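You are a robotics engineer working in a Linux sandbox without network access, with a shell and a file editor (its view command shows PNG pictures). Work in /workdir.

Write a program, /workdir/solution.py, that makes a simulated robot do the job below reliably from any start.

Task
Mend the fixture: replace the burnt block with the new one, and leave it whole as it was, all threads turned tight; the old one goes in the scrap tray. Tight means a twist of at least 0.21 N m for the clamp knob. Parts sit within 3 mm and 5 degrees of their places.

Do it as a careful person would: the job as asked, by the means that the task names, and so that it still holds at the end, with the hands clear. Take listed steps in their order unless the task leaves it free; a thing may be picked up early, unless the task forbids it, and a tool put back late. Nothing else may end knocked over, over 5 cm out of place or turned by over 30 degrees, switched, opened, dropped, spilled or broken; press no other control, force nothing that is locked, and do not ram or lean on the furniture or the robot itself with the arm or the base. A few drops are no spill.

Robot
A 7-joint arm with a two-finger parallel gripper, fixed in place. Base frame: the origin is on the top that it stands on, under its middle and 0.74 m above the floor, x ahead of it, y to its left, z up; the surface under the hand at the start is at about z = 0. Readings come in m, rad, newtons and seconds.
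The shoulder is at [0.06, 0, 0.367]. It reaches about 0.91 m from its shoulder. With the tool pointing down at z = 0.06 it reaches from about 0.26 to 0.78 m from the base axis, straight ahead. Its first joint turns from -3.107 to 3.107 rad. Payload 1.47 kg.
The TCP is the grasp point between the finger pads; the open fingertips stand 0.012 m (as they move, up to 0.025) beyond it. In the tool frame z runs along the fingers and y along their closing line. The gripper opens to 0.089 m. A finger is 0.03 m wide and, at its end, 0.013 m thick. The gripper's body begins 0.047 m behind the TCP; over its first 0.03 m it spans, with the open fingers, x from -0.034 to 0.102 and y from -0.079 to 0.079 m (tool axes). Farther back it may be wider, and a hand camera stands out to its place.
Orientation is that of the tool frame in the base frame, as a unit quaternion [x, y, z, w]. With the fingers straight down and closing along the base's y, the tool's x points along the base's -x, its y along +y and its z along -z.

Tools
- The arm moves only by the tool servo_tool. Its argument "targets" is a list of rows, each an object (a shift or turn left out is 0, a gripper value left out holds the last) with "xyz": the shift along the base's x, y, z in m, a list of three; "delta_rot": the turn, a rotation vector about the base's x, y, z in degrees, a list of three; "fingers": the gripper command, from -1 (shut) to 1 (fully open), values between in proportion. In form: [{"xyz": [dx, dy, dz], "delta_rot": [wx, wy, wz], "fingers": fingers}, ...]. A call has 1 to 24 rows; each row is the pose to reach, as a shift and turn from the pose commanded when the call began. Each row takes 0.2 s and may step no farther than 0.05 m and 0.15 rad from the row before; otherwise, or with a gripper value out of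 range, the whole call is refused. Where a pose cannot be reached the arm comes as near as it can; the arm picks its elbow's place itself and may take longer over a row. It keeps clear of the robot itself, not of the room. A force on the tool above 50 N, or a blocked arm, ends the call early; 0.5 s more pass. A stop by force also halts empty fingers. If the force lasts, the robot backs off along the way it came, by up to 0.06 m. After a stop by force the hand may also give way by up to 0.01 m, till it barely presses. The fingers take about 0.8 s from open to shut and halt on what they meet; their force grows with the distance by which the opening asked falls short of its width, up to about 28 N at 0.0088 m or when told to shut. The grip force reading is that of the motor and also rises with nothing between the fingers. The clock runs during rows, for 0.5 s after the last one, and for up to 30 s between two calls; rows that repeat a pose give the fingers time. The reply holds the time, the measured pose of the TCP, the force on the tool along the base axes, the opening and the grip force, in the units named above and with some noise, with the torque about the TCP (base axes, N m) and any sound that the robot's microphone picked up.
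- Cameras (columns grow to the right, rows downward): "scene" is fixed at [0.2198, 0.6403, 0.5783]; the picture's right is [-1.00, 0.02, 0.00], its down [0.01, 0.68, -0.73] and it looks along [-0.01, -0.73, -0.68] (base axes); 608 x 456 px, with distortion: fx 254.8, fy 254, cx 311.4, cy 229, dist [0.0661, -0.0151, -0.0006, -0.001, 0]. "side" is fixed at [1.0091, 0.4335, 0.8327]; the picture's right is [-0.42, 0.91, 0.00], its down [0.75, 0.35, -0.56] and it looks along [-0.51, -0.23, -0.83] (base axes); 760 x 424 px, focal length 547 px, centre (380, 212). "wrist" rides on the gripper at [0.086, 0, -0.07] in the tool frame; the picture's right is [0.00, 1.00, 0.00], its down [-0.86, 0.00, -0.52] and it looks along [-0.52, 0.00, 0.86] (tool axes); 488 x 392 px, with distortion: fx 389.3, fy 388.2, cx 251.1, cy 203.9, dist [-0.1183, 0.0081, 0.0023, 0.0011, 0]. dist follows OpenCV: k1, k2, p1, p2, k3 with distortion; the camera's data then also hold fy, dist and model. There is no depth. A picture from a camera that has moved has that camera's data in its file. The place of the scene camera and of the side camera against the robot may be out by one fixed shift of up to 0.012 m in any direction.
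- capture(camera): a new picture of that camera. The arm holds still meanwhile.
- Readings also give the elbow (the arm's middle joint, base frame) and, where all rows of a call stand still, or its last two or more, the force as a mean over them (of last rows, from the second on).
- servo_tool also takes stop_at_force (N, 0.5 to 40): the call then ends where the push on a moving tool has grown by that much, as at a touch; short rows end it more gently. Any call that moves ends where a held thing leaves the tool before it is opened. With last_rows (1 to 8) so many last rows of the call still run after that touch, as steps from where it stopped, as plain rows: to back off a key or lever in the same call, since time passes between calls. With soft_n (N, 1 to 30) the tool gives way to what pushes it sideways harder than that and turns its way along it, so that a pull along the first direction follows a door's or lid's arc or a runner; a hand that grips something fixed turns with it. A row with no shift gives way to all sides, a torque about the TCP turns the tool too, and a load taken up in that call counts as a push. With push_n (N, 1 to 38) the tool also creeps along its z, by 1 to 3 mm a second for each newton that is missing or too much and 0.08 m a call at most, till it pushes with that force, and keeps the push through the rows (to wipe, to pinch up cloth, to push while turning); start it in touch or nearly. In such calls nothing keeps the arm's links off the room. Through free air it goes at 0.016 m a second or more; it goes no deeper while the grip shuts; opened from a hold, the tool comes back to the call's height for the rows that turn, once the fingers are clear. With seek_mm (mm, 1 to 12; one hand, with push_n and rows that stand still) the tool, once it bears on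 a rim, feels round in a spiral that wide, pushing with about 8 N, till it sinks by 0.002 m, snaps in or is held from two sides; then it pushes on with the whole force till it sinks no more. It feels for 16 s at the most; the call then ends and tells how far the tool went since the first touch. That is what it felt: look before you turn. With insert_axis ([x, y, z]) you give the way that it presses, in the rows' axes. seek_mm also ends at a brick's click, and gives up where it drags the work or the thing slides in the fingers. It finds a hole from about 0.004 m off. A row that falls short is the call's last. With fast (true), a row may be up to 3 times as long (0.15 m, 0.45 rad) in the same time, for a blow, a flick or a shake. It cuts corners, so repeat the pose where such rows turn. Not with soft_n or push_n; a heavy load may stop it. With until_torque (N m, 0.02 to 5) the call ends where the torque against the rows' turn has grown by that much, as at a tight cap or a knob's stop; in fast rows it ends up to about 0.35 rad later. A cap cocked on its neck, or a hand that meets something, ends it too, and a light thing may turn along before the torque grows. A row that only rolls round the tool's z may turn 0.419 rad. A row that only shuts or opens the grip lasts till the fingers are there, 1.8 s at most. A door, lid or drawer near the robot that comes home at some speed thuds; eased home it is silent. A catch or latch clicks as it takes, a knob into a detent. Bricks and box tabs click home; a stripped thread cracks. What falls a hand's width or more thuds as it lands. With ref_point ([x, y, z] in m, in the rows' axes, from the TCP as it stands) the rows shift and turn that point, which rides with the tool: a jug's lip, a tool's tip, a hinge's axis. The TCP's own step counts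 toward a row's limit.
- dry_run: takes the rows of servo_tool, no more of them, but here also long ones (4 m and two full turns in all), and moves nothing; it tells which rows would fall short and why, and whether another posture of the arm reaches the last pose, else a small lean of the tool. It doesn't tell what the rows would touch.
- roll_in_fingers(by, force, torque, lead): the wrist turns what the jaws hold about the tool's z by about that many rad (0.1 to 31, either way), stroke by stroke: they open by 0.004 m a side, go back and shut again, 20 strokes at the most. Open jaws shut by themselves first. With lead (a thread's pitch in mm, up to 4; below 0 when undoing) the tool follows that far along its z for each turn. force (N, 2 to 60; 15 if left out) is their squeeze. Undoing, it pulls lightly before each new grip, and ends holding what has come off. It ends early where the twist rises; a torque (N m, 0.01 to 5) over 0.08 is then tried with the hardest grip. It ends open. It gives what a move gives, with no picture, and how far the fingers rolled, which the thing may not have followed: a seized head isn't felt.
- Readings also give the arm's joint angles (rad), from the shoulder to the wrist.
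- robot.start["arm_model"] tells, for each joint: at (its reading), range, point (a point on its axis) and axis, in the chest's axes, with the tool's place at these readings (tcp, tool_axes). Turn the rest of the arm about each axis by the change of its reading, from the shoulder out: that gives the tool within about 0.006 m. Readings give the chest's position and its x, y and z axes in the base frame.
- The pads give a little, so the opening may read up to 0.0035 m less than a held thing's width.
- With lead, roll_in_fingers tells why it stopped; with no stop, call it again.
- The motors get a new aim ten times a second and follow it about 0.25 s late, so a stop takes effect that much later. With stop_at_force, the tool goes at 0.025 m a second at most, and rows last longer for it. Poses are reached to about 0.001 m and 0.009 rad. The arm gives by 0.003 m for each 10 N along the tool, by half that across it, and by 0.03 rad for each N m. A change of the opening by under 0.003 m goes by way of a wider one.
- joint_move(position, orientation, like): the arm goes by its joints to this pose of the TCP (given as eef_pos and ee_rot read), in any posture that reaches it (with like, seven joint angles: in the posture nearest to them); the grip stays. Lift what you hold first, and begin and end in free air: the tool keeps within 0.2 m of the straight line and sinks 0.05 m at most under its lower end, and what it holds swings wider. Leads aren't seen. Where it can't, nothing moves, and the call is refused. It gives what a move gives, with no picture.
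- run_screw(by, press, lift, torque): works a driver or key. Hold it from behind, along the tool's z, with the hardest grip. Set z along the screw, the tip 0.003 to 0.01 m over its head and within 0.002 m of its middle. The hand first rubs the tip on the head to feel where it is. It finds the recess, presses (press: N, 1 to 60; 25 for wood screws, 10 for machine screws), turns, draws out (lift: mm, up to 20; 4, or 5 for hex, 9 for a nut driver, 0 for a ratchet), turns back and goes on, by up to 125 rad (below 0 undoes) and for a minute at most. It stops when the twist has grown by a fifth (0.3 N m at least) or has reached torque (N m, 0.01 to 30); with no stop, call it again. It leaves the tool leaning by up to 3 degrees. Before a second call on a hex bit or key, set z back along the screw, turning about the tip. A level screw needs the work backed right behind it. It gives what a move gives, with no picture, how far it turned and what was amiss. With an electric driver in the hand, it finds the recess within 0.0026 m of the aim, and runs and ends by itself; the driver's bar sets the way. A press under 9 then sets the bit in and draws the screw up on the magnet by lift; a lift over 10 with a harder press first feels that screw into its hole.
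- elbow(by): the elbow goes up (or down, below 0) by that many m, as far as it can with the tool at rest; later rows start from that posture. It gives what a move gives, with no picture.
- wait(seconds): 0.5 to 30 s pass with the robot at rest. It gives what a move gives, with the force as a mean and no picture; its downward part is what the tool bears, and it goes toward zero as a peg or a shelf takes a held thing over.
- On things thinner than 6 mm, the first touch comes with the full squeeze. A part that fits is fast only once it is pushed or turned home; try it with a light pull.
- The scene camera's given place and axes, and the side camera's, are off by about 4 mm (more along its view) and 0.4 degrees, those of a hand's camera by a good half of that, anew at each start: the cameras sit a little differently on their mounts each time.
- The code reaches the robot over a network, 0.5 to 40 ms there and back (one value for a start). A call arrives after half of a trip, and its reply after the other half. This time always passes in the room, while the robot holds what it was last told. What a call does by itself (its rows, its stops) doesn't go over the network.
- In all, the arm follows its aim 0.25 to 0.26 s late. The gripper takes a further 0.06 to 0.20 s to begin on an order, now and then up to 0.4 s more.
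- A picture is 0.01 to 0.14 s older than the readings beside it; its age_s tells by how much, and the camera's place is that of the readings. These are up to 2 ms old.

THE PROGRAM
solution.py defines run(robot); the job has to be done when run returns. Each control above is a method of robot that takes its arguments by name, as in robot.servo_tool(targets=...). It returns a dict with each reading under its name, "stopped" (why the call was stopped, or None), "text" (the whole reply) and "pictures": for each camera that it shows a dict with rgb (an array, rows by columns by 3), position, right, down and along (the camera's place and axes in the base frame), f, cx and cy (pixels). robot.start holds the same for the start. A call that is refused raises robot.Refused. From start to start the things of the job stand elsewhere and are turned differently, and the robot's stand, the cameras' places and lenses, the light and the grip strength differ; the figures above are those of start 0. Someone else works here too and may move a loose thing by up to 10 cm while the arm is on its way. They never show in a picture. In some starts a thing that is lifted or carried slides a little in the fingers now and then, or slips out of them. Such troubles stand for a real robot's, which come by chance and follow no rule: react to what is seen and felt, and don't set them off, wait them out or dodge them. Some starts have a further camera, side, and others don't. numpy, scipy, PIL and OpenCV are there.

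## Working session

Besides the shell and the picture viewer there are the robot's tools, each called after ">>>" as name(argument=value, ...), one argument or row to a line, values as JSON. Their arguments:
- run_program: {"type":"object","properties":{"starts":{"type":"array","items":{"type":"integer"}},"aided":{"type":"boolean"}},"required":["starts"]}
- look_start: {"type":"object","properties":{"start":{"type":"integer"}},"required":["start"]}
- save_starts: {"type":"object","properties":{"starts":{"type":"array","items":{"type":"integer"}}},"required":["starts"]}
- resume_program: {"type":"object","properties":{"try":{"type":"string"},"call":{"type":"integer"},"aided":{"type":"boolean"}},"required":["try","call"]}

Start 0 reads:
clock: 0.0
eef_pos: [0.4581, 0.2746, 0.2994]
ee_rot: [0.0, 1.0, 0.0, 0.0]
force: [0.1, 0.5, 0.3]
wrist_torque: [0.01, 0.03, -0.01]
width: 0.0889
grasp_force: 0.0
joint angles: [0.316, 0.077, 0.295, 2.037, -0.026, 1.031, -2.519]
elbow: [0.1229, 0.0383, 0.6548]
chest position: [-0.0, -0.0001, 0.3671]
chest axes: [[1.0, 0.0, 0.0], [0.0, 1.0, 0.0], [0.0, 0.0, 1.0]]
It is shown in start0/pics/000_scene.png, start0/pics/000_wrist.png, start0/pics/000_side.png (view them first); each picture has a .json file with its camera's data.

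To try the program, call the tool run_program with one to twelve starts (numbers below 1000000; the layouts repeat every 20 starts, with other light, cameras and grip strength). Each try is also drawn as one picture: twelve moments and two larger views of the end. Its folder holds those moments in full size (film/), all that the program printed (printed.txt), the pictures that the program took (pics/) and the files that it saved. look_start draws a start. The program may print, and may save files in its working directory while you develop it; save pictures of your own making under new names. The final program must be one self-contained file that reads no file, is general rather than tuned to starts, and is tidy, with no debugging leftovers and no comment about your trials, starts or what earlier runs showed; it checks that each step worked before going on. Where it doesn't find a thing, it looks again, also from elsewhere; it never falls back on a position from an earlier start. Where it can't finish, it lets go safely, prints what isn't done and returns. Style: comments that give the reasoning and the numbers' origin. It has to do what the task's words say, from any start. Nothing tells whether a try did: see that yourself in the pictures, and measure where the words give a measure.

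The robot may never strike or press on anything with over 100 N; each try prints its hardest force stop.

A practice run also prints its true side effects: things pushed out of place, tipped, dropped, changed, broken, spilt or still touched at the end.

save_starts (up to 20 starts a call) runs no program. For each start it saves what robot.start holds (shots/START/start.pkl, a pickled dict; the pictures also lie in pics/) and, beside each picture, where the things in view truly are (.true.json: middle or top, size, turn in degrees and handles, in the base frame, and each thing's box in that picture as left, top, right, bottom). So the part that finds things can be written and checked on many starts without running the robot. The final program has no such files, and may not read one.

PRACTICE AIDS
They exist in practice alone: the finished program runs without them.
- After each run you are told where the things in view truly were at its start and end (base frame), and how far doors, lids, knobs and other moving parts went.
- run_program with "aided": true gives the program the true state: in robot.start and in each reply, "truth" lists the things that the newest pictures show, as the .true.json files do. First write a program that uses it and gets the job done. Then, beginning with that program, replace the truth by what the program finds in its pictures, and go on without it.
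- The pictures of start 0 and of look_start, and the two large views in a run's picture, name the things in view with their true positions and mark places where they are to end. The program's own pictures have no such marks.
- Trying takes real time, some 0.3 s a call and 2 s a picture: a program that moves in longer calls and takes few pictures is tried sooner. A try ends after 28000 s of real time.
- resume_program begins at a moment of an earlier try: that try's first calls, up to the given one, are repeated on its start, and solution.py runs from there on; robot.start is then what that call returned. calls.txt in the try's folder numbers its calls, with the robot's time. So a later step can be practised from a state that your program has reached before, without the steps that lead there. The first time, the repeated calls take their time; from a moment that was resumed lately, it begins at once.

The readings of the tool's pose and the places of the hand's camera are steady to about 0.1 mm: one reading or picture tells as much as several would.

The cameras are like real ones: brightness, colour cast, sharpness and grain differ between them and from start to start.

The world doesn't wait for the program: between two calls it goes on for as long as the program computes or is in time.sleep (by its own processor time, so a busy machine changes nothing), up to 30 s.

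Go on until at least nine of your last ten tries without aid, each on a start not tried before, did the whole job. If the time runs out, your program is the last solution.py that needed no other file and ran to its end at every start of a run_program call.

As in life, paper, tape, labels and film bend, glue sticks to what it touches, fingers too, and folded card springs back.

```bash
cd /workdir; ls -laR . | head -50; cat start0/pics/*.json; nproc; free -g; python3 -V
```

```text
.:
total 16
drwxr-xr-x  4 agent agent 4096 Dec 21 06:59 .
drwxr-xr-x 22 root  root  4096 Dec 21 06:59 ..
drwxr-xr-x  2 agent agent 4096 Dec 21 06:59 pics
drwxr-xr-x  3 agent agent 4096 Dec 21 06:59 start0

./pics:
total 8
drwxr-xr-x 2 agent agent 4096 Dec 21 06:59 .
drwxr-xr-x 4 agent agent 4096 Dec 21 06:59 ..

./start0:
total 12
drwxr-xr-x 3 agent agent 4096 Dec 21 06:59 .
drwxr-xr-x 4 agent agent 4096 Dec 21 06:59 ..
drwxr-xr-x 2 agent agent 4096 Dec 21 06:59 pics

./start0/pics:
total 932
drwxr-xr-x 2 agent agent   4096 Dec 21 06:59 .
drwxr-xr-x 3 agent agent   4096 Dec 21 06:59 ..
-rw-r--r-- 1 agent agent    276 Jan  1  1970 000_scene.json
-rw-r--r-- 1 agent agent 320629 Jan  1  1970 000_scene.png
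-rw-r--r-- 1 agent agent    198 Jan  1  1970 000_side.json
-rw-r--r-- 1 agent agent 394764 Jan  1  1970 000_side.png
-rw-r--r-- 1 agent agent    274 Jan  1  1970 000_wrist.json
-rw-r--r-- 1 agent agent 210747 Jan  1  1970 000_wrist.png
{"position": [0.2198, 0.6403, 0.5783], "right": [-0.9999, 0.0169, 0.0], "down": [0.0115, 0.6811, -0.7321], "along": [-0.0124, -0.732, -0.6812], "f": 254.8, "cx": 311.4, "cy": 229.0, "fy": 254.0, "dist": [0.0661, -0.0151, -0.0006, -0.001, 0], "model": "radial", "age_s": 0.045}{"position": [1.0091, 0.4335, 0.8327], "right": [-0.4186, 0.9082, 0.0], "down": [0.7544, 0.3477, -0.5568], "along": [-0.5057, -0.2331, -0.8307], "f": 547.1, "cx": 380.0, "cy": 212.0, "age_s": 0.042}{"position": [0.372, 0.2747, 0.3688], "right": [0.0005, 1.0, -0.0001], "down": [0.8553, -0.0003, 0.5182], "along": [0.5182, -0.0004, -0.8553], "f": 389.3, "cx": 251.1, "cy": 203.9, "fy": 388.2, "dist": [-0.1183, 0.0081, 0.0023, 0.0011, 0], "model": "radial", "age_s": 0.043}2
               total        used        free      shared  buff/cache   available
Mem:               3           0           3           0           0           3
Swap:              0           0           0
Python 3.13.15
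```

View /workdir/start0/pics/000_scene.png

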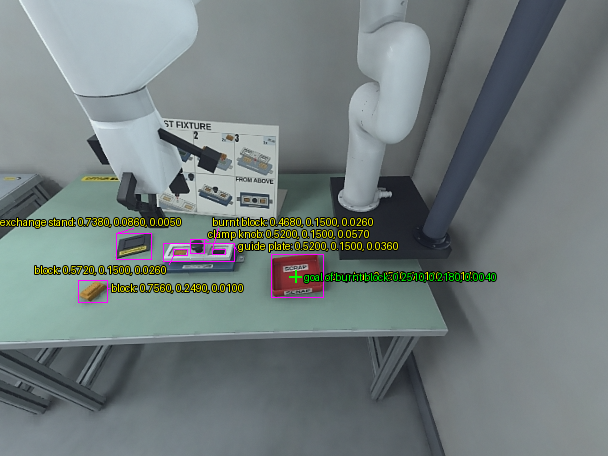

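View /workdir/start0/pics/000_wrist.png

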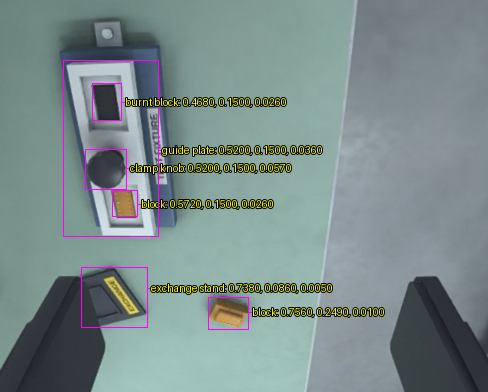

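View /workdir/start0/pics/000_side.png

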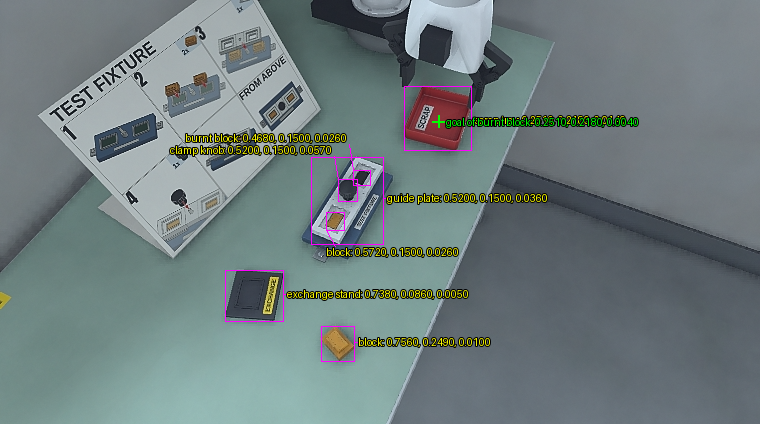

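>>> save_starts(
  starts=[0,1,2,3,4,5,6,7,8,9,10,11,12,13,14,15,16,17,18,19],
)

```text
shots/0: start.pkl, pics/000_scene.true.json, pics/000_wrist.true.json, pics/000_side.true.json
shots/1: start.pkl, pics/000_scene.true.json, pics/000_wrist.true.json, pics/000_side.true.json
shots/2: start.pkl, pics/000_scene.true.json, pics/000_wrist.true.json, pics/000_side.true.json
shots/3: start.pkl, pics/000_scene.true.json, pics/000_wrist.true.json, pics/000_side.true.json
shots/4: start.pkl, pics/000_scene.true.json, pics/000_wrist.true.json, pics/000_side.true.json
shots/5: start.pkl, pics/000_scene.true.json, pics/000_wrist.true.json, pics/000_side.true.json
shots/6: start.pkl, pics/000_scene.true.json, pics/000_wrist.true.json, pics/000_side.true.json
shots/7: start.pkl, pics/000_scene.true.json, pics/000_wrist.true.json, pics/000_side.true.json
shots/8: start.pkl, pics/000_scene.true.json, pics/000_wrist.true.json, pics/000_side.true.json
shots/9: start.pkl, pics/000_scene.true.json, pics/000_wrist.true.json, pics/000_side.true.json
shots/10: start.pkl, pics/000_scene.true.json, pics/000_wrist.true.json, pics/000_side.true.json
shots/11: start.pkl, pics/000_scene.true.json, pics/000_wrist.true.json, pics/000_side.true.json
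shots/12: start.pkl, pics/000_scene.true.json, pics/000_wrist.true.json, pics/000_side.true.json
shots/13: start.pkl, pics/000_scene.true.json, pics/000_wrist.true.json, pics/000_side.true.json
shots/14: start.pkl, pics/000_scene.true.json, pics/000_wrist.true.json, pics/000_side.true.json
shots/15: start.pkl, pics/000_scene.true.json, pics/000_wrist.true.json, pics/000_side.true.json
shots/16: start.pkl, pics/000_scene.true.json, pics/000_wrist.true.json, pics/000_side.true.json
shots/17: start.pkl, pics/000_scene.true.json, pics/000_wrist.true.json, pics/000_side.true.json
shots/18: start.pkl, pics/000_scene.true.json, pics/000_wrist.true.json, pics/000_side.true.json
shots/19: start.pkl, pics/000_scene.true.json, pics/000_wrist.true.json, pics/000_side.true.json
```

```bash
cd /workdir; ls -R shots/0; for f in shots/0/pics/*.true.json; do echo $f; cat $f; echo; done; python3 -c "
import pickle
s=pickle.load(open('shots/0/start.pkl','rb'))
for k,v in s.items():
    if k=='pictures':
        for c,p in v.items(): print(c,{a:(b if a!='rgb' else b.shape) for a,b in p.items()})
    else: print(k,repr(v))
"; pip list 2>/dev/null
```

```text
shots/0:
pics
start.pkl

shots/0/pics:
000_scene.json
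000_scene.png
000_scene.true.json
000_side.json
000_side.png
000_side.true.json
000_wrist.json
000_wrist.png
000_wrist.true.json
shots/0/pics/000_scene.true.json
{"time_s": 0.0, "things": [{"name": "block", "centre": [0.572, 0.15, 0.026], "size": [0.044, 0.03, 0.02], "yaw": -180.0, "tilt": 0, "foot_top_z": [0.016, 0.036], "box": [173, 249, 187, 255]}, {"name": "block", "centre": [0.756, 0.249, 0.01], "size": [0.044, 0.03, 0.02], "yaw": -113.0, "tilt": 0, "foot_top_z": [0.0, 0.02], "box": [78, 280, 107, 302]}, {"name": "guide plate", "centre": [0.52, 0.15, 0.036], "size": [0.174, 0.054, 0.012], "yaw": -180.0, "tilt": 0, "foot_top_z": [0.03, 0.042], "box": [163, 243, 234, 261]}, {"name": "clamp knob", "centre": [0.52, 0.15, 0.057], "size": [0.032, 0.032, 0.03], "yaw": -180.0, "tilt": 0, "foot_top_z": [0.042, 0.072], "box": [190, 239, 204, 253]}, {"name": "burnt block", "centre": [0.468, 0.15, 0.026], "size": [0.044, 0.03, 0.02], "yaw": -180.0, "tilt": 0, "foot_top_z": [0.016, 0.036], "box": [212, 249, 225, 254]}, {"name": "scrap", "top": [0.251, 0.218, 0.004], "size": [0.124, 0.104], "yaw": -174.0}, {"name": "scrap tray", "centre": [0.251, 0.218, 0.014], "size": [0.13, 0.11, 0.028], "yaw": -174.0, "tilt": 0, "foot_top_z": [0.0, 0.028], "box": [271, 254, 323, 297]}, {"name": "exchange stand", "centre": [0.738, 0.086, 0.005], "size": [0.084, 0.08, 0.009], "yaw": -160.0, "tilt": 0, "foot_top_z": [0.0, 0.009], "box": [116, 233, 151, 259]}]}
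shots/0/pics/000_side.true.json
{"time_s": 0.0, "things": [{"name": "block", "centre": [0.572, 0.15, 0.026], "size": [0.044, 0.03, 0.02], "yaw": -180.0, "tilt": 0, "foot_top_z": [0.016, 0.036], "box": [326, 212, 344, 230]}, {"name": "block", "centre": [0.756, 0.249, 0.01], "size": [0.044, 0.03, 0.02], "yaw": -113.0, "tilt": 0, "foot_top_z": [0.0, 0.02], "box": [321, 326, 354, 361]}, {"name": "guide plate", "centre": [0.52, 0.15, 0.036], "size": [0.174, 0.054, 0.012], "yaw": -180.0, "tilt": 0, "foot_top_z": [0.03, 0.042], "box": [311, 157, 383, 244]}, {"name": "clamp knob", "centre": [0.52, 0.15, 0.057], "size": [0.032, 0.032, 0.03], "yaw": -180.0, "tilt": 0, "foot_top_z": [0.042, 0.072], "box": [338, 179, 357, 201]}, {"name": "burnt block", "centre": [0.468, 0.15, 0.026], "size": [0.044, 0.03, 0.02], "yaw": -180.0, "tilt": 0, "foot_top_z": [0.016, 0.036], "box": [353, 170, 370, 185]}, {"name": "scrap", "top": [0.251, 0.218, 0.004], "size": [0.124, 0.104], "yaw": -174.0}, {"name": "scrap tray", "centre": [0.251, 0.218, 0.014], "size": [0.13, 0.11, 0.028], "yaw": -174.0, "tilt": 0, "foot_top_z": [0.0, 0.028], "box": [404, 86, 471, 150]}, {"name": "exchange stand", "centre": [0.738, 0.086, 0.005], "size": [0.084, 0.08, 0.009], "yaw": -160.0, "tilt": 0, "foot_top_z": [0.0, 0.009], "box": [225, 270, 283, 321]}]}
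shots/0/pics/000_wrist.true.json
{"time_s": 0.0, "things": [{"name": "block", "centre": [0.572, 0.15, 0.026], "size": [0.044, 0.03, 0.02], "yaw": -180.0, "tilt": 0, "foot_top_z": [0.016, 0.036], "box": [112, 190, 137, 216]}, {"name": "block", "centre": [0.756, 0.249, 0.01], "size": [0.044, 0.03, 0.02], "yaw": -113.0, "tilt": 0, "foot_top_z": [0.0, 0.02], "box": [208, 297, 248, 329]}, {"name": "guide plate", "centre": [0.52, 0.15, 0.036], "size": [0.174, 0.054, 0.012], "yaw": -180.0, "tilt": 0, "foot_top_z": [0.03, 0.042], "box": [63, 60, 158, 236]}, {"name": "clamp knob", "centre": [0.52, 0.15, 0.057], "size": [0.032, 0.032, 0.03], "yaw": -180.0, "tilt": 0, "foot_top_z": [0.042, 0.072], "box": [85, 149, 126, 189]}, {"name": "burnt block", "centre": [0.468, 0.15, 0.026], "size": [0.044, 0.03, 0.02], "yaw": -180.0, "tilt": 0, "foot_top_z": [0.016, 0.036], "box": [92, 83, 121, 120]}, {"name": "scrap", "top": [0.251, 0.218, 0.004], "size": [0.124, 0.104], "yaw": -174.0}, {"name": "scrap tray", "centre": [0.251, 0.218, 0.014], "size": [0.13, 0.11, 0.028], "yaw": -174.0, "tilt": 0, "foot_top_z": [0.0, 0.028]}, {"name": "exchange stand", "centre": [0.738, 0.086, 0.005], "size": [0.084, 0.08, 0.009], "yaw": -160.0, "tilt": 0, "foot_top_z": [0.0, 0.009], "box": [81, 267, 147, 327]}]}
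stopped None
text 'clock: 0.0\neef_pos: [0.4581, 0.2746, 0.2994]\nee_rot: [0.0, 1.0, 0.0, 0.0]\nforce: [0.1, 0.5, 0.3]\nwrist_torque: [0.01, 0.03, -0.01]\nwidth: 0.0889\ngrasp_force: 0.0\njoint angles: [0.316, 0.077, 0.295, 2.037, -0.026, 1.031, -2.519]\nelbow: [0.1229, 0.0383, 0.6548]\nchest position: [-0.0, -0.0001, 0.3671]\nchest axes: [[1.0, 0.0, 0.0], [0.0, 1.0, 0.0], [0.0, 0.0, 1.0]]'
clock 0.0
eef_pos [0.4581, 0.2746, 0.2994]
ee_rot [0.0, 1.0, 0.0, 0.0]
force [0.1, 0.5, 0.3]
wrist_torque [0.01, 0.03, -0.01]
width 0.0889
grasp_force 0.0
joint angles [0.316, 0.077, 0.295, 2.037, -0.026, 1.031, -2.519]
elbow [0.1229, 0.0383, 0.6548]
chest position [-0.0, -0.0001, 0.3671]
chest axes [[1.0, 0.0, 0.0], [0.0, 1.0, 0.0], [0.0, 0.0, 1.0]]
scene {'position': array([0.2198, 0.6403, 0.5783]), 'right': array([-0.9999,  0.0169,  0.    ]), 'down': array([ 0.0115,  0.6811, -0.7321]), 'along': array([-0.0124, -0.732 , -0.6812]), 'f': 254.8, 'cx': 311.4, 'cy': 229.0, 'fy': 254.0, 'dist': array([ 0.0661, -0.0151, -0.0006, -0.001 ,  0.    ]), 'model': 'radial', 'age_s': 0.045, 'rgb': (456, 608, 3)}
wrist {'position': array([0.372 , 0.2747, 0.3688]), 'right': array([ 5.e-04,  1.e+00, -1.e-04]), 'down': array([ 8.553e-01, -3.000e-04,  5.182e-01]), 'along': array([ 5.182e-01, -4.000e-04, -8.553e-01]), 'f': 389.3, 'cx': 251.1, 'cy': 203.9, 'fy': 388.2, 'dist': array([-0.1183,  0.0081,  0.0023,  0.0011,  0.    ]), 'model': 'radial', 'age_s': 0.043, 'rgb': (392, 488, 3)}
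side {'position': array([1.0091, 0.4335, 0.8327]), 'right': array([-0.4186,  0.9082,  0.    ]), 'down': array([ 0.7544,  0.3477, -0.5568]), 'along': array([-0.5057, -0.2331, -0.8307]), 'f': 547.1, 'cx': 380.0, 'cy': 212.0, 'age_s': 0.042, 'rgb': (424, 760, 3)}
arm_model {'at': [0.31625, 0.07645, 0.29461, 2.03628, -0.02583, 1.03219, -2.51816], 'range': [[-3.05433, 3.05433], [-2.02458, 2.05949], [-3.05433, 3.05433], [-0.05236, 3.15905], [-3.05433, 3.05433], [-1.65806, 3.10669], [-3.05433, 3.05433]], 'point': [[0.06, 0.0, 0.0], [0.06, 0.0, 0.0], [0.0813, 0.007, 0.2922], [0.1241, 0.037, 0.2883], [0.3963, 0.2303, 0.1792], [0.3963, 0.2303, 0.1792], [0.458, 0.2746, 0.0822]], 'axis': [[0.0, 0.0, 1.0], [-0.3111, 0.9504, 0.0], [0.0725, 0.0237, 0.9971], [-0.5729, 0.8193, 0.0222], [0.697, 0.5012, -0.5129], [-0.5839, 0.8118, -0.0001], [0.0001, 0.0, -1.0]], 'slides': [False, False, False, False, False, False, False], 'tcp': [0.458, 0.2746, -0.0676], 'tool_axes': [[-1.0, -0.0001, -0.0001], [-0.0001, 1.0, 0.0], [0.0001, 0.0, -1.0]]}
```

```bash
cd /workdir; python3 -c "
import pickle,json,numpy as np
from PIL import Image
for i in range(20):
    s=pickle.load(open(f'shots/{i}/start.pkl','rb'))
    print(i,s['eef_pos'],s['ee_rot'],{c:(np.round(p['position'],2).tolist(),p['rgb'].shape[:2],p['f']) for c,p in s['pictures'].items()})
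    th={}
    for c in s['pictures']:
        for t in json.load(open(f'shots/{i}/pics/000_{c}.true.json'))['things']:
            th[(t['name'],tuple(t.get('centre',t.get('top'))))]=t
    for k,t in sorted(th.items()):
        if k[0]!='scrap':print('    ',k,t['size'],t['yaw'],t.get('tilt'))
for c in ['scene','wrist','side']:
    W=Image.new('RGB',(2000,1600))
    for i in range(20):
        im=Image.open(f'shots/{i}/pics/000_{c}.png'); im.thumbnail((500,320)); W.paste(im,(i%4*500,i//4*320))
    W.save(f'/tmp/m_{c}.png')
"; python3 -c "import cv2,scipy,numpy;print(cv2.__version__,scipy.__version__,numpy.__version__)"
```

```text
0 [0.4581, 0.2746, 0.2994] [0.0, 1.0, 0.0, 0.0] {'scene': ([0.22, 0.64, 0.58], (456, 608), 254.8), 'wrist': ([0.37, 0.27, 0.37], (392, 488), 389.3), 'side': ([1.01, 0.43, 0.83], (424, 760), 547.1)}
     ('block', (0.572, 0.15, 0.026)) [0.044, 0.03, 0.02] -180.0 0
     ('block', (0.756, 0.249, 0.01)) [0.044, 0.03, 0.02] -113.0 0
     ('burnt block', (0.468, 0.15, 0.026)) [0.044, 0.03, 0.02] -180.0 0
     ('clamp knob', (0.52, 0.15, 0.057)) [0.032, 0.032, 0.03] -180.0 0
     ('exchange stand', (0.738, 0.086, 0.005)) [0.084, 0.08, 0.009] -160.0 0
     ('guide plate', (0.52, 0.15, 0.036)) [0.174, 0.054, 0.012] -180.0 0
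     ('scrap tray', (0.251, 0.218, 0.014)) [0.13, 0.11, 0.028] -174.0 0
1 [0.249, 0.3901, 0.3633] [0.0, 1.0, 0.0, 0.0] {'scene': ([0.06, 0.5, 0.58], (456, 608), 287.2), 'wrist': ([0.16, 0.39, 0.43], (392, 488), 389.3), 'side': ([0.52, 0.97, 0.82], (424, 760), 522.0)}
     ('block', (0.25, 0.428, 0.026)) [0.044, 0.03, 0.02] 90.0 0
     ('block', (0.278, 0.273, 0.013)) [0.044, 0.03, 0.02] 7.0 8
     ('burnt block', (0.25, 0.532, 0.026)) [0.044, 0.03, 0.02] 90.0 0
     ('clamp knob', (0.25, 0.48, 0.057)) [0.032, 0.032, 0.03] 90.0 0
     ('exchange stand', (0.339, 0.253, 0.005)) [0.084, 0.08, 0.009] 90.0 0
     ('fixture leaflet', (-0.019, 0.557, 0.133)) [0.42, 0.193, 0.265] 99.0 0
     ('guide plate', (0.25, 0.48, 0.036)) [0.174, 0.054, 0.012] 90.0 0
2 [0.2717, 0.4163, 0.3349] [0.0, 1.0, 0.0, 0.0] {'scene': ([0.4, 0.64, 0.58], (456, 608), 242.2), 'wrist': ([0.19, 0.42, 0.4], (392, 488), 389.3), 'side': ([1.04, 0.43, 0.82], (424, 760), 582.5)}
     ('block', (0.537, 0.164, 0.01)) [0.044, 0.03, 0.02] 9.0 0
     ('block', (0.572, 0.25, 0.026)) [0.044, 0.03, 0.02] -180.0 0
     ('burnt block', (0.468, 0.25, 0.026)) [0.044, 0.03, 0.02] -180.0 0
     ('clamp knob', (0.52, 0.25, 0.057)) [0.032, 0.032, 0.03] -180.0 0
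     ('guide plate', (0.52, 0.25, 0.036)) [0.174, 0.054, 0.012] -180.0 0
     ('scrap tray', (0.297, 0.347, 0.014)) [0.13, 0.11, 0.028] -159.0 0
3 [0.381, 0.355, 0.3244] [0.0, 1.0, 0.0, 0.0] {'scene': ([0.22, 0.64, 0.74], (456, 608), 267.2), 'wrist': ([0.3, 0.35, 0.39], (392, 488), 389.3), 'side': ([0.48, -0.06, 0.69], (424, 760), 582.5)}
     ('block', (0.2, 0.378, 0.026)) [0.044, 0.03, 0.02] 90.0 0
     ('block', (0.316, 0.388, 0.01)) [0.044, 0.03, 0.02] -76.0 0
     ('burnt block', (0.2, 0.482, 0.026)) [0.044, 0.03, 0.02] 90.0 0
     ('clamp knob', (0.2, 0.43, 0.057)) [0.032, 0.032, 0.03] 90.0 0
     ('exchange stand', (0.146, 0.219, 0.005)) [0.084, 0.08, 0.009] 81.0 0
     ('guide plate', (0.2, 0.43, 0.036)) [0.174, 0.054, 0.012] 90.0 0
4 [-0.1151, 0.4322, 0.3491] [0.0, 1.0, 0.0, 0.0] {'scene': ([0.22, 0.64, 0.58], (456, 608), 198.1), 'wrist': ([-0.2, 0.43, 0.42], (392, 488), 389.3), 'side': ([0.36, 0.95, 0.91], (424, 760), 437.3)}
     ('block', (0.25, 0.428, 0.026)) [0.044, 0.03, 0.02] 90.0 0
     ('block', (0.277, 0.143, 0.01)) [0.044, 0.03, 0.02] -31.0 0
     ('burnt block', (0.25, 0.532, 0.026)) [0.044, 0.03, 0.02] 90.0 0
     ('clamp knob', (0.25, 0.48, 0.057)) [0.032, 0.032, 0.03] 90.0 0
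     ('fixture leaflet', (-0.05, 0.426, 0.133)) [0.42, 0.193, 0.265] 108.0 0
     ('guide plate', (0.25, 0.48, 0.036)) [0.174, 0.054, 0.012] 90.0 0
5 [0.2808, -0.2202, 0.3584] [0.0, 1.0, 0.0, 0.0] {'scene': ([0.06, -0.49, 0.58], (456, 608), 198.1), 'wrist': ([0.2, -0.22, 0.43], (392, 488), 389.3), 'side': ([0.65, -0.99, 0.7], (424, 760), 582.5)}
     ('block', (0.2, -0.522, 0.026)) [0.044, 0.03, 0.02] 90.0 0
     ('block', (0.215, -0.662, 0.01)) [0.044, 0.03, 0.02] -8.0 0
     ('burnt block', (0.2, -0.418, 0.026)) [0.044, 0.03, 0.02] 90.0 0
     ('clamp knob', (0.2, -0.47, 0.057)) [0.032, 0.032, 0.03] 90.0 0
     ('guide plate', (0.2, -0.47, 0.036)) [0.174, 0.054, 0.012] 90.0 0
     ('scrap tray', (0.1, -0.209, 0.014)) [0.13, 0.11, 0.028] 55.0 0
6 [0.4518, -0.1014, 0.3367] [0.0, 1.0, 0.0, 0.0] {'scene': ([0.23, 0.64, 0.58], (456, 608), 243.2), 'wrist': ([0.37, -0.1, 0.41], (392, 488), 389.3), 'side': ([1.0, 0.5, 0.73], (424, 760), 582.5)}
     ('block', (0.522, 0.2, 0.026)) [0.044, 0.03, 0.02] -180.0 0
     ('block', (0.74, -0.007, 0.01)) [0.044, 0.03, 0.02] -166.0 0
     ('burnt block', (0.418, 0.2, 0.026)) [0.044, 0.03, 0.02] -180.0 0
     ('clamp knob', (0.47, 0.2, 0.057)) [0.032, 0.032, 0.03] -180.0 0
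     ('fixture leaflet', (0.442, -0.022, 0.133)) [0.42, 0.193, 0.265] 176.0 0
     ('guide plate', (0.47, 0.2, 0.036)) [0.174, 0.054, 0.012] -180.0 0
7 [0.3356, -0.2209, 0.3198] [0.0, 1.0, 0.0, 0.0] {'scene': ([0.4, -0.64, 0.58], (456, 608), 245.7), 'wrist': ([0.25, -0.22, 0.39], (392, 488), 389.3), 'side': ([0.57, -1.4, 0.74], (424, 760), 582.5)}
     ('block', (0.2, -0.7, 0.01)) [0.044, 0.03, 0.02] 27.0 0
     ('block', (0.25, -0.572, 0.026)) [0.044, 0.03, 0.02] 90.0 0
     ('burnt block', (0.25, -0.468, 0.026)) [0.044, 0.03, 0.02] 90.0 0
     ('clamp knob', (0.25, -0.52, 0.057)) [0.032, 0.032, 0.03] 90.0 0
     ('guide plate', (0.25, -0.52, 0.036)) [0.174, 0.054, 0.012] 90.0 0
     ('scrap tray', (0.263, -0.324, 0.014)) [0.13, 0.11, 0.028] 101.0 0
8 [0.1621, -0.3806, 0.3286] [0.0, 1.0, 0.0, 0.0] {'scene': ([0.4, -0.65, 0.73], (456, 608), 245.7), 'wrist': ([0.08, -0.38, 0.4], (392, 488), 389.3), 'side': ([0.94, -0.73, 0.7], (424, 760), 582.5)}
     ('block', (0.239, -0.3, 0.014)) [0.044, 0.03, 0.02] 94.0 18
     ('block', (0.428, -0.25, 0.026)) [0.044, 0.03, 0.02] 0.0 0
     ('burnt block', (0.532, -0.25, 0.026)) [0.044, 0.03, 0.02] 0.0 0
     ('clamp knob', (0.48, -0.25, 0.057)) [0.032, 0.032, 0.03] 0.0 0
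     ('exchange stand', (0.29, -0.313, 0.005)) [0.084, 0.08, 0.009] 8.0 0
     ('guide plate', (0.48, -0.25, 0.036)) [0.174, 0.054, 0.012] 0.0 0
9 [0.2612, 0.2503, 0.3049] [0.0, 1.0, 0.0, 0.0] {'scene': ([0.06, 0.5, 0.58], (456, 608), 226.8), 'wrist': ([0.18, 0.25, 0.37], (392, 488), 389.3), 'side': ([0.44, 1.04, 0.77], (424, 760), 533.6)}
     ('block', (0.2, 0.378, 0.026)) [0.044, 0.03, 0.02] 90.0 0
     ('block', (0.336, 0.221, 0.01)) [0.044, 0.03, 0.02] 113.0 0
     ('burnt block', (0.2, 0.482, 0.026)) [0.044, 0.03, 0.02] 90.0 0
     ('clamp knob', (0.2, 0.43, 0.057)) [0.032, 0.032, 0.03] 90.0 0
     ('exchange stand', (0.069, 0.196, 0.005)) [0.084, 0.08, 0.009] 66.0 0
     ('guide plate', (0.2, 0.43, 0.036)) [0.174, 0.054, 0.012] 90.0 0
10 [0.1205, 0.3377, 0.3622] [0.0, 1.0, 0.0, 0.0] {'scene': ([0.4, -0.64, 0.74], (456, 608), 218.4), 'wrist': ([0.03, 0.34, 0.43], (392, 488), 389.3), 'side': ([0.7, -0.72, 0.91], (424, 760), 582.5)}
     ('block', (0.282, 0.056, 0.01)) [0.044, 0.03, 0.02] -119.0 0
     ('block', (0.409, 0.197, 0.026)) [0.044, 0.03, 0.02] 45.0 0
     ('burnt block', (0.482, 0.27, 0.026)) [0.044, 0.03, 0.02] 45.0 0
     ('clamp knob', (0.445, 0.233, 0.057)) [0.032, 0.032, 0.03] 45.0 0
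     ('exchange stand', (0.2, 0.144, 0.005)) [0.084, 0.08, 0.009] 22.0 0
     ('fixture leaflet', (0.351, 0.521, 0.133)) [0.42, 0.193, 0.265] 63.0 0
     ('guide plate', (0.445, 0.233, 0.036)) [0.174, 0.054, 0.012] 45.0 0
11 [0.1846, 0.4994, 0.2588] [0.0, 1.0, 0.0, 0.0] {'scene': ([0.4, 0.5, 0.57], (456, 608), 256.6), 'wrist': ([0.1, 0.5, 0.33], (392, 488), 389.3), 'side': ([0.77, 0.62, 0.83], (424, 760), 582.5)}
     ('block', (0.472, 0.25, 0.026)) [0.044, 0.03, 0.02] -180.0 0
     ('block', (0.667, 0.131, 0.01)) [0.044, 0.03, 0.02] 39.0 0
     ('burnt block', (0.368, 0.25, 0.026)) [0.044, 0.03, 0.02] -180.0 0
     ('clamp knob', (0.42, 0.25, 0.057)) [0.032, 0.032, 0.03] -180.0 0
     ('guide plate', (0.42, 0.25, 0.036)) [0.174, 0.054, 0.012] -180.0 0
     ('scrap tray', (0.16, 0.29, 0.014)) [0.13, 0.11, 0.028] 160.0 0
12 [0.4839, 0.2256, 0.2599] [0.0, 1.0, 0.0, 0.0] {'scene': ([0.41, -0.64, 0.58], (456, 608), 246.7), 'wrist': ([0.4, 0.23, 0.33], (392, 488), 389.3), 'side': ([0.36, -0.95, 1.11], (424, 760), 582.5)}
     ('block', (0.384, 0.238, 0.01)) [0.044, 0.03, 0.02] -157.0 0
     ('block', (0.409, 0.126, 0.026)) [0.044, 0.03, 0.02] 45.0 0
     ('burnt block', (0.482, 0.199, 0.026)) [0.044, 0.03, 0.02] 45.0 0
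     ('clamp knob', (0.445, 0.163, 0.057)) [0.032, 0.032, 0.03] 45.0 0
     ('exchange stand', (0.227, 0.135, 0.005)) [0.084, 0.08, 0.009] 47.0 0
     ('fixture leaflet', (0.325, 0.441, 0.133)) [0.42, 0.193, 0.265] 48.0 0
     ('guide plate', (0.445, 0.163, 0.036)) [0.174, 0.054, 0.012] 45.0 0
     ('scrap tray', (0.652, 0.392, 0.014)) [0.13, 0.11, 0.028] 47.0 0
13 [0.2424, 0.3045, 0.3579] [0.0, 1.0, 0.0, 0.0] {'scene': ([0.06, 0.64, 0.58], (456, 608), 301.5), 'wrist': ([0.16, 0.3, 0.43], (392, 488), 389.3), 'side': ([0.92, 0.55, 0.83], (424, 760), 454.7)}
     ('block', (0.522, 0.25, 0.026)) [0.044, 0.03, 0.02] -180.0 0
     ('block', (0.694, 0.338, 0.01)) [0.044, 0.03, 0.02] 112.0 0
     ('burnt block', (0.418, 0.25, 0.026)) [0.044, 0.03, 0.02] -180.0 0
     ('clamp knob', (0.47, 0.25, 0.057)) [0.032, 0.032, 0.03] -180.0 0
     ('guide plate', (0.47, 0.25, 0.036)) [0.174, 0.054, 0.012] -180.0 0
     ('scrap tray', (0.183, 0.269, 0.014)) [0.13, 0.11, 0.028] 170.0 0
14 [-0.0602, -0.512, 0.2715] [0.0, 1.0, 0.0, 0.0] {'scene': ([0.39, -0.5, 0.58], (456, 608), 238.7), 'wrist': ([-0.15, -0.51, 0.34], (392, 488), 389.3), 'side': ([0.52, -1.0, 0.79], (424, 760), 503.7)}
     ('block', (0.25, -0.572, 0.026)) [0.044, 0.03, 0.02] 90.0 0
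     ('block', (0.259, -0.728, 0.01)) [0.044, 0.03, 0.02] 26.0 0
     ('burnt block', (0.25, -0.468, 0.026)) [0.044, 0.03, 0.02] 90.0 0
     ('clamp knob', (0.25, -0.52, 0.057)) [0.032, 0.032, 0.03] 90.0 0
     ('exchange stand', (0.138, -0.636, 0.005)) [0.084, 0.08, 0.009] 82.0 0
     ('fixture leaflet', (-0.076, -0.503, 0.133)) [0.42, 0.193, 0.265] 79.0 0
     ('guide plate', (0.25, -0.52, 0.036)) [0.174, 0.054, 0.012] 90.0 0
15 [0.4761, 0.2045, 0.3456] [0.0, 1.0, 0.0, 0.0] {'scene': ([0.23, 0.49, 0.74], (456, 608), 255.8), 'wrist': ([0.39, 0.2, 0.42], (392, 488), 389.3), 'side': ([0.36, -0.44, 0.58], (424, 760), 582.5)}
     ('block', (0.409, 0.197, 0.026)) [0.044, 0.03, 0.02] 45.0 0
     ('block', (0.505, 0.058, 0.01)) [0.044, 0.03, 0.02] 44.0 0
     ('burnt block', (0.482, 0.27, 0.026)) [0.044, 0.03, 0.02] 45.0 0
     ('clamp knob', (0.445, 0.233, 0.057)) [0.032, 0.032, 0.03] 45.0 0
     ('exchange stand', (0.187, 0.206, 0.005)) [0.084, 0.08, 0.009] 48.0 0
     ('fixture leaflet', (0.326, 0.505, 0.133)) [0.42, 0.193, 0.265] 45.0 0
     ('guide plate', (0.445, 0.233, 0.036)) [0.174, 0.054, 0.012] 45.0 0
     ('scrap tray', (0.653, 0.365, 0.014)) [0.13, 0.11, 0.028] 19.0 0
16 [0.1289, -0.3885, 0.3082] [0.001, 1.0, 0.0, 0.0] {'scene': ([0.4, -0.64, 0.58], (456, 608), 233.5), 'wrist': ([0.04, -0.39, 0.38], (392, 488), 389.3), 'side': ([1.03, -0.37, 0.81], (424, 760), 478.3)}
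     ('block', (0.297, -0.206, 0.01)) [0.044, 0.03, 0.02] -3.0 0
     ('block', (0.428, -0.25, 0.026)) [0.044, 0.03, 0.02] 0.0 0
     ('burnt block', (0.532, -0.25, 0.026)) [0.044, 0.03, 0.02] 0.0 0
     ('clamp knob', (0.48, -0.25, 0.057)) [0.032, 0.032, 0.03] 0.0 0
     ('exchange stand', (0.195, -0.237, 0.005)) [0.084, 0.08, 0.009] -32.0 0
     ('guide plate', (0.48, -0.25, 0.036)) [0.174, 0.054, 0.012] 0.0 0
17 [0.0775, -0.3941, 0.269] [0.0, 1.0, 0.0, 0.0] {'scene': ([0.39, -0.5, 0.58], (456, 608), 276.6), 'wrist': ([-0.01, -0.39, 0.34], (392, 488), 389.3), 'side': ([0.45, -1.41, 0.89], (424, 760), 582.5)}
     ('block', (0.197, -0.681, 0.01)) [0.044, 0.03, 0.02] 81.0 0
     ('block', (0.25, -0.572, 0.026)) [0.044, 0.03, 0.02] 90.0 0
     ('burnt block', (0.25, -0.468, 0.026)) [0.044, 0.03, 0.02] 90.0 0
     ('clamp knob', (0.25, -0.52, 0.057)) [0.032, 0.032, 0.03] 90.0 0
     ('fixture leaflet', (-0.058, -0.556, 0.133)) [0.42, 0.193, 0.265] 73.0 0
     ('guide plate', (0.25, -0.52, 0.036)) [0.174, 0.054, 0.012] 90.0 0
     ('scrap tray', (0.292, -0.233, 0.014)) [0.13, 0.11, 0.028] 95.0 0
18 [0.4622, -0.0272, 0.3128] [-0.001, 1.0, 0.0, 0.0] {'scene': ([0.06, 0.49, 0.58], (456, 608), 263.4), 'wrist': ([0.38, -0.03, 0.38], (392, 488), 389.3), 'side': ([1.07, 0.41, 0.57], (424, 760), 582.5)}
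     ('block', (0.483, 0.143, 0.01)) [0.044, 0.03, 0.02] -111.0 0
     ('block', (0.572, 0.25, 0.026)) [0.044, 0.03, 0.02] -180.0 0
     ('burnt block', (0.468, 0.25, 0.026)) [0.044, 0.03, 0.02] -180.0 0
     ('clamp knob', (0.52, 0.25, 0.057)) [0.032, 0.032, 0.03] -180.0 0
     ('fixture leaflet', (0.518, -0.012, 0.133)) [0.42, 0.193, 0.265] 179.0 0
     ('guide plate', (0.52, 0.25, 0.036)) [0.174, 0.054, 0.012] -180.0 0
     ('scrap tray', (0.332, 0.209, 0.014)) [0.13, 0.11, 0.028] -168.0 0
19 [0.4629, -0.01, 0.3376] [0.0, 1.0, 0.0, 0.0] {'scene': ([0.05, -0.64, 0.58], (456, 608), 308.8), 'wrist': ([0.38, -0.01, 0.41], (392, 488), 389.3), 'side': ([0.04, -0.26, 0.81], (424, 760), 582.5)}
     ('block', (0.197, 0.269, 0.01)) [0.044, 0.03, 0.02] 161.0 0
     ('block', (0.378, 0.1, 0.026)) [0.044, 0.03, 0.02] 0.0 0
     ('burnt block', (0.482, 0.1, 0.026)) [0.044, 0.03, 0.02] 0.0 0
     ('clamp knob', (0.43, 0.1, 0.057)) [0.032, 0.032, 0.03] 0.0 0
     ('exchange stand', (0.213, 0.115, 0.005)) [0.084, 0.08, 0.009] -2.0 0
     ('fixture leaflet', (0.485, 0.362, 0.133)) [0.42, 0.193, 0.265] -8.0 0
     ('guide plate', (0.43, 0.1, 0.036)) [0.174, 0.054, 0.012] 0.0 0
     ('scrap tray', (0.712, 0.132, 0.014)) [0.13, 0.11, 0.028] -16.0 0
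4.12.0 1.16.1 2.3.5
```

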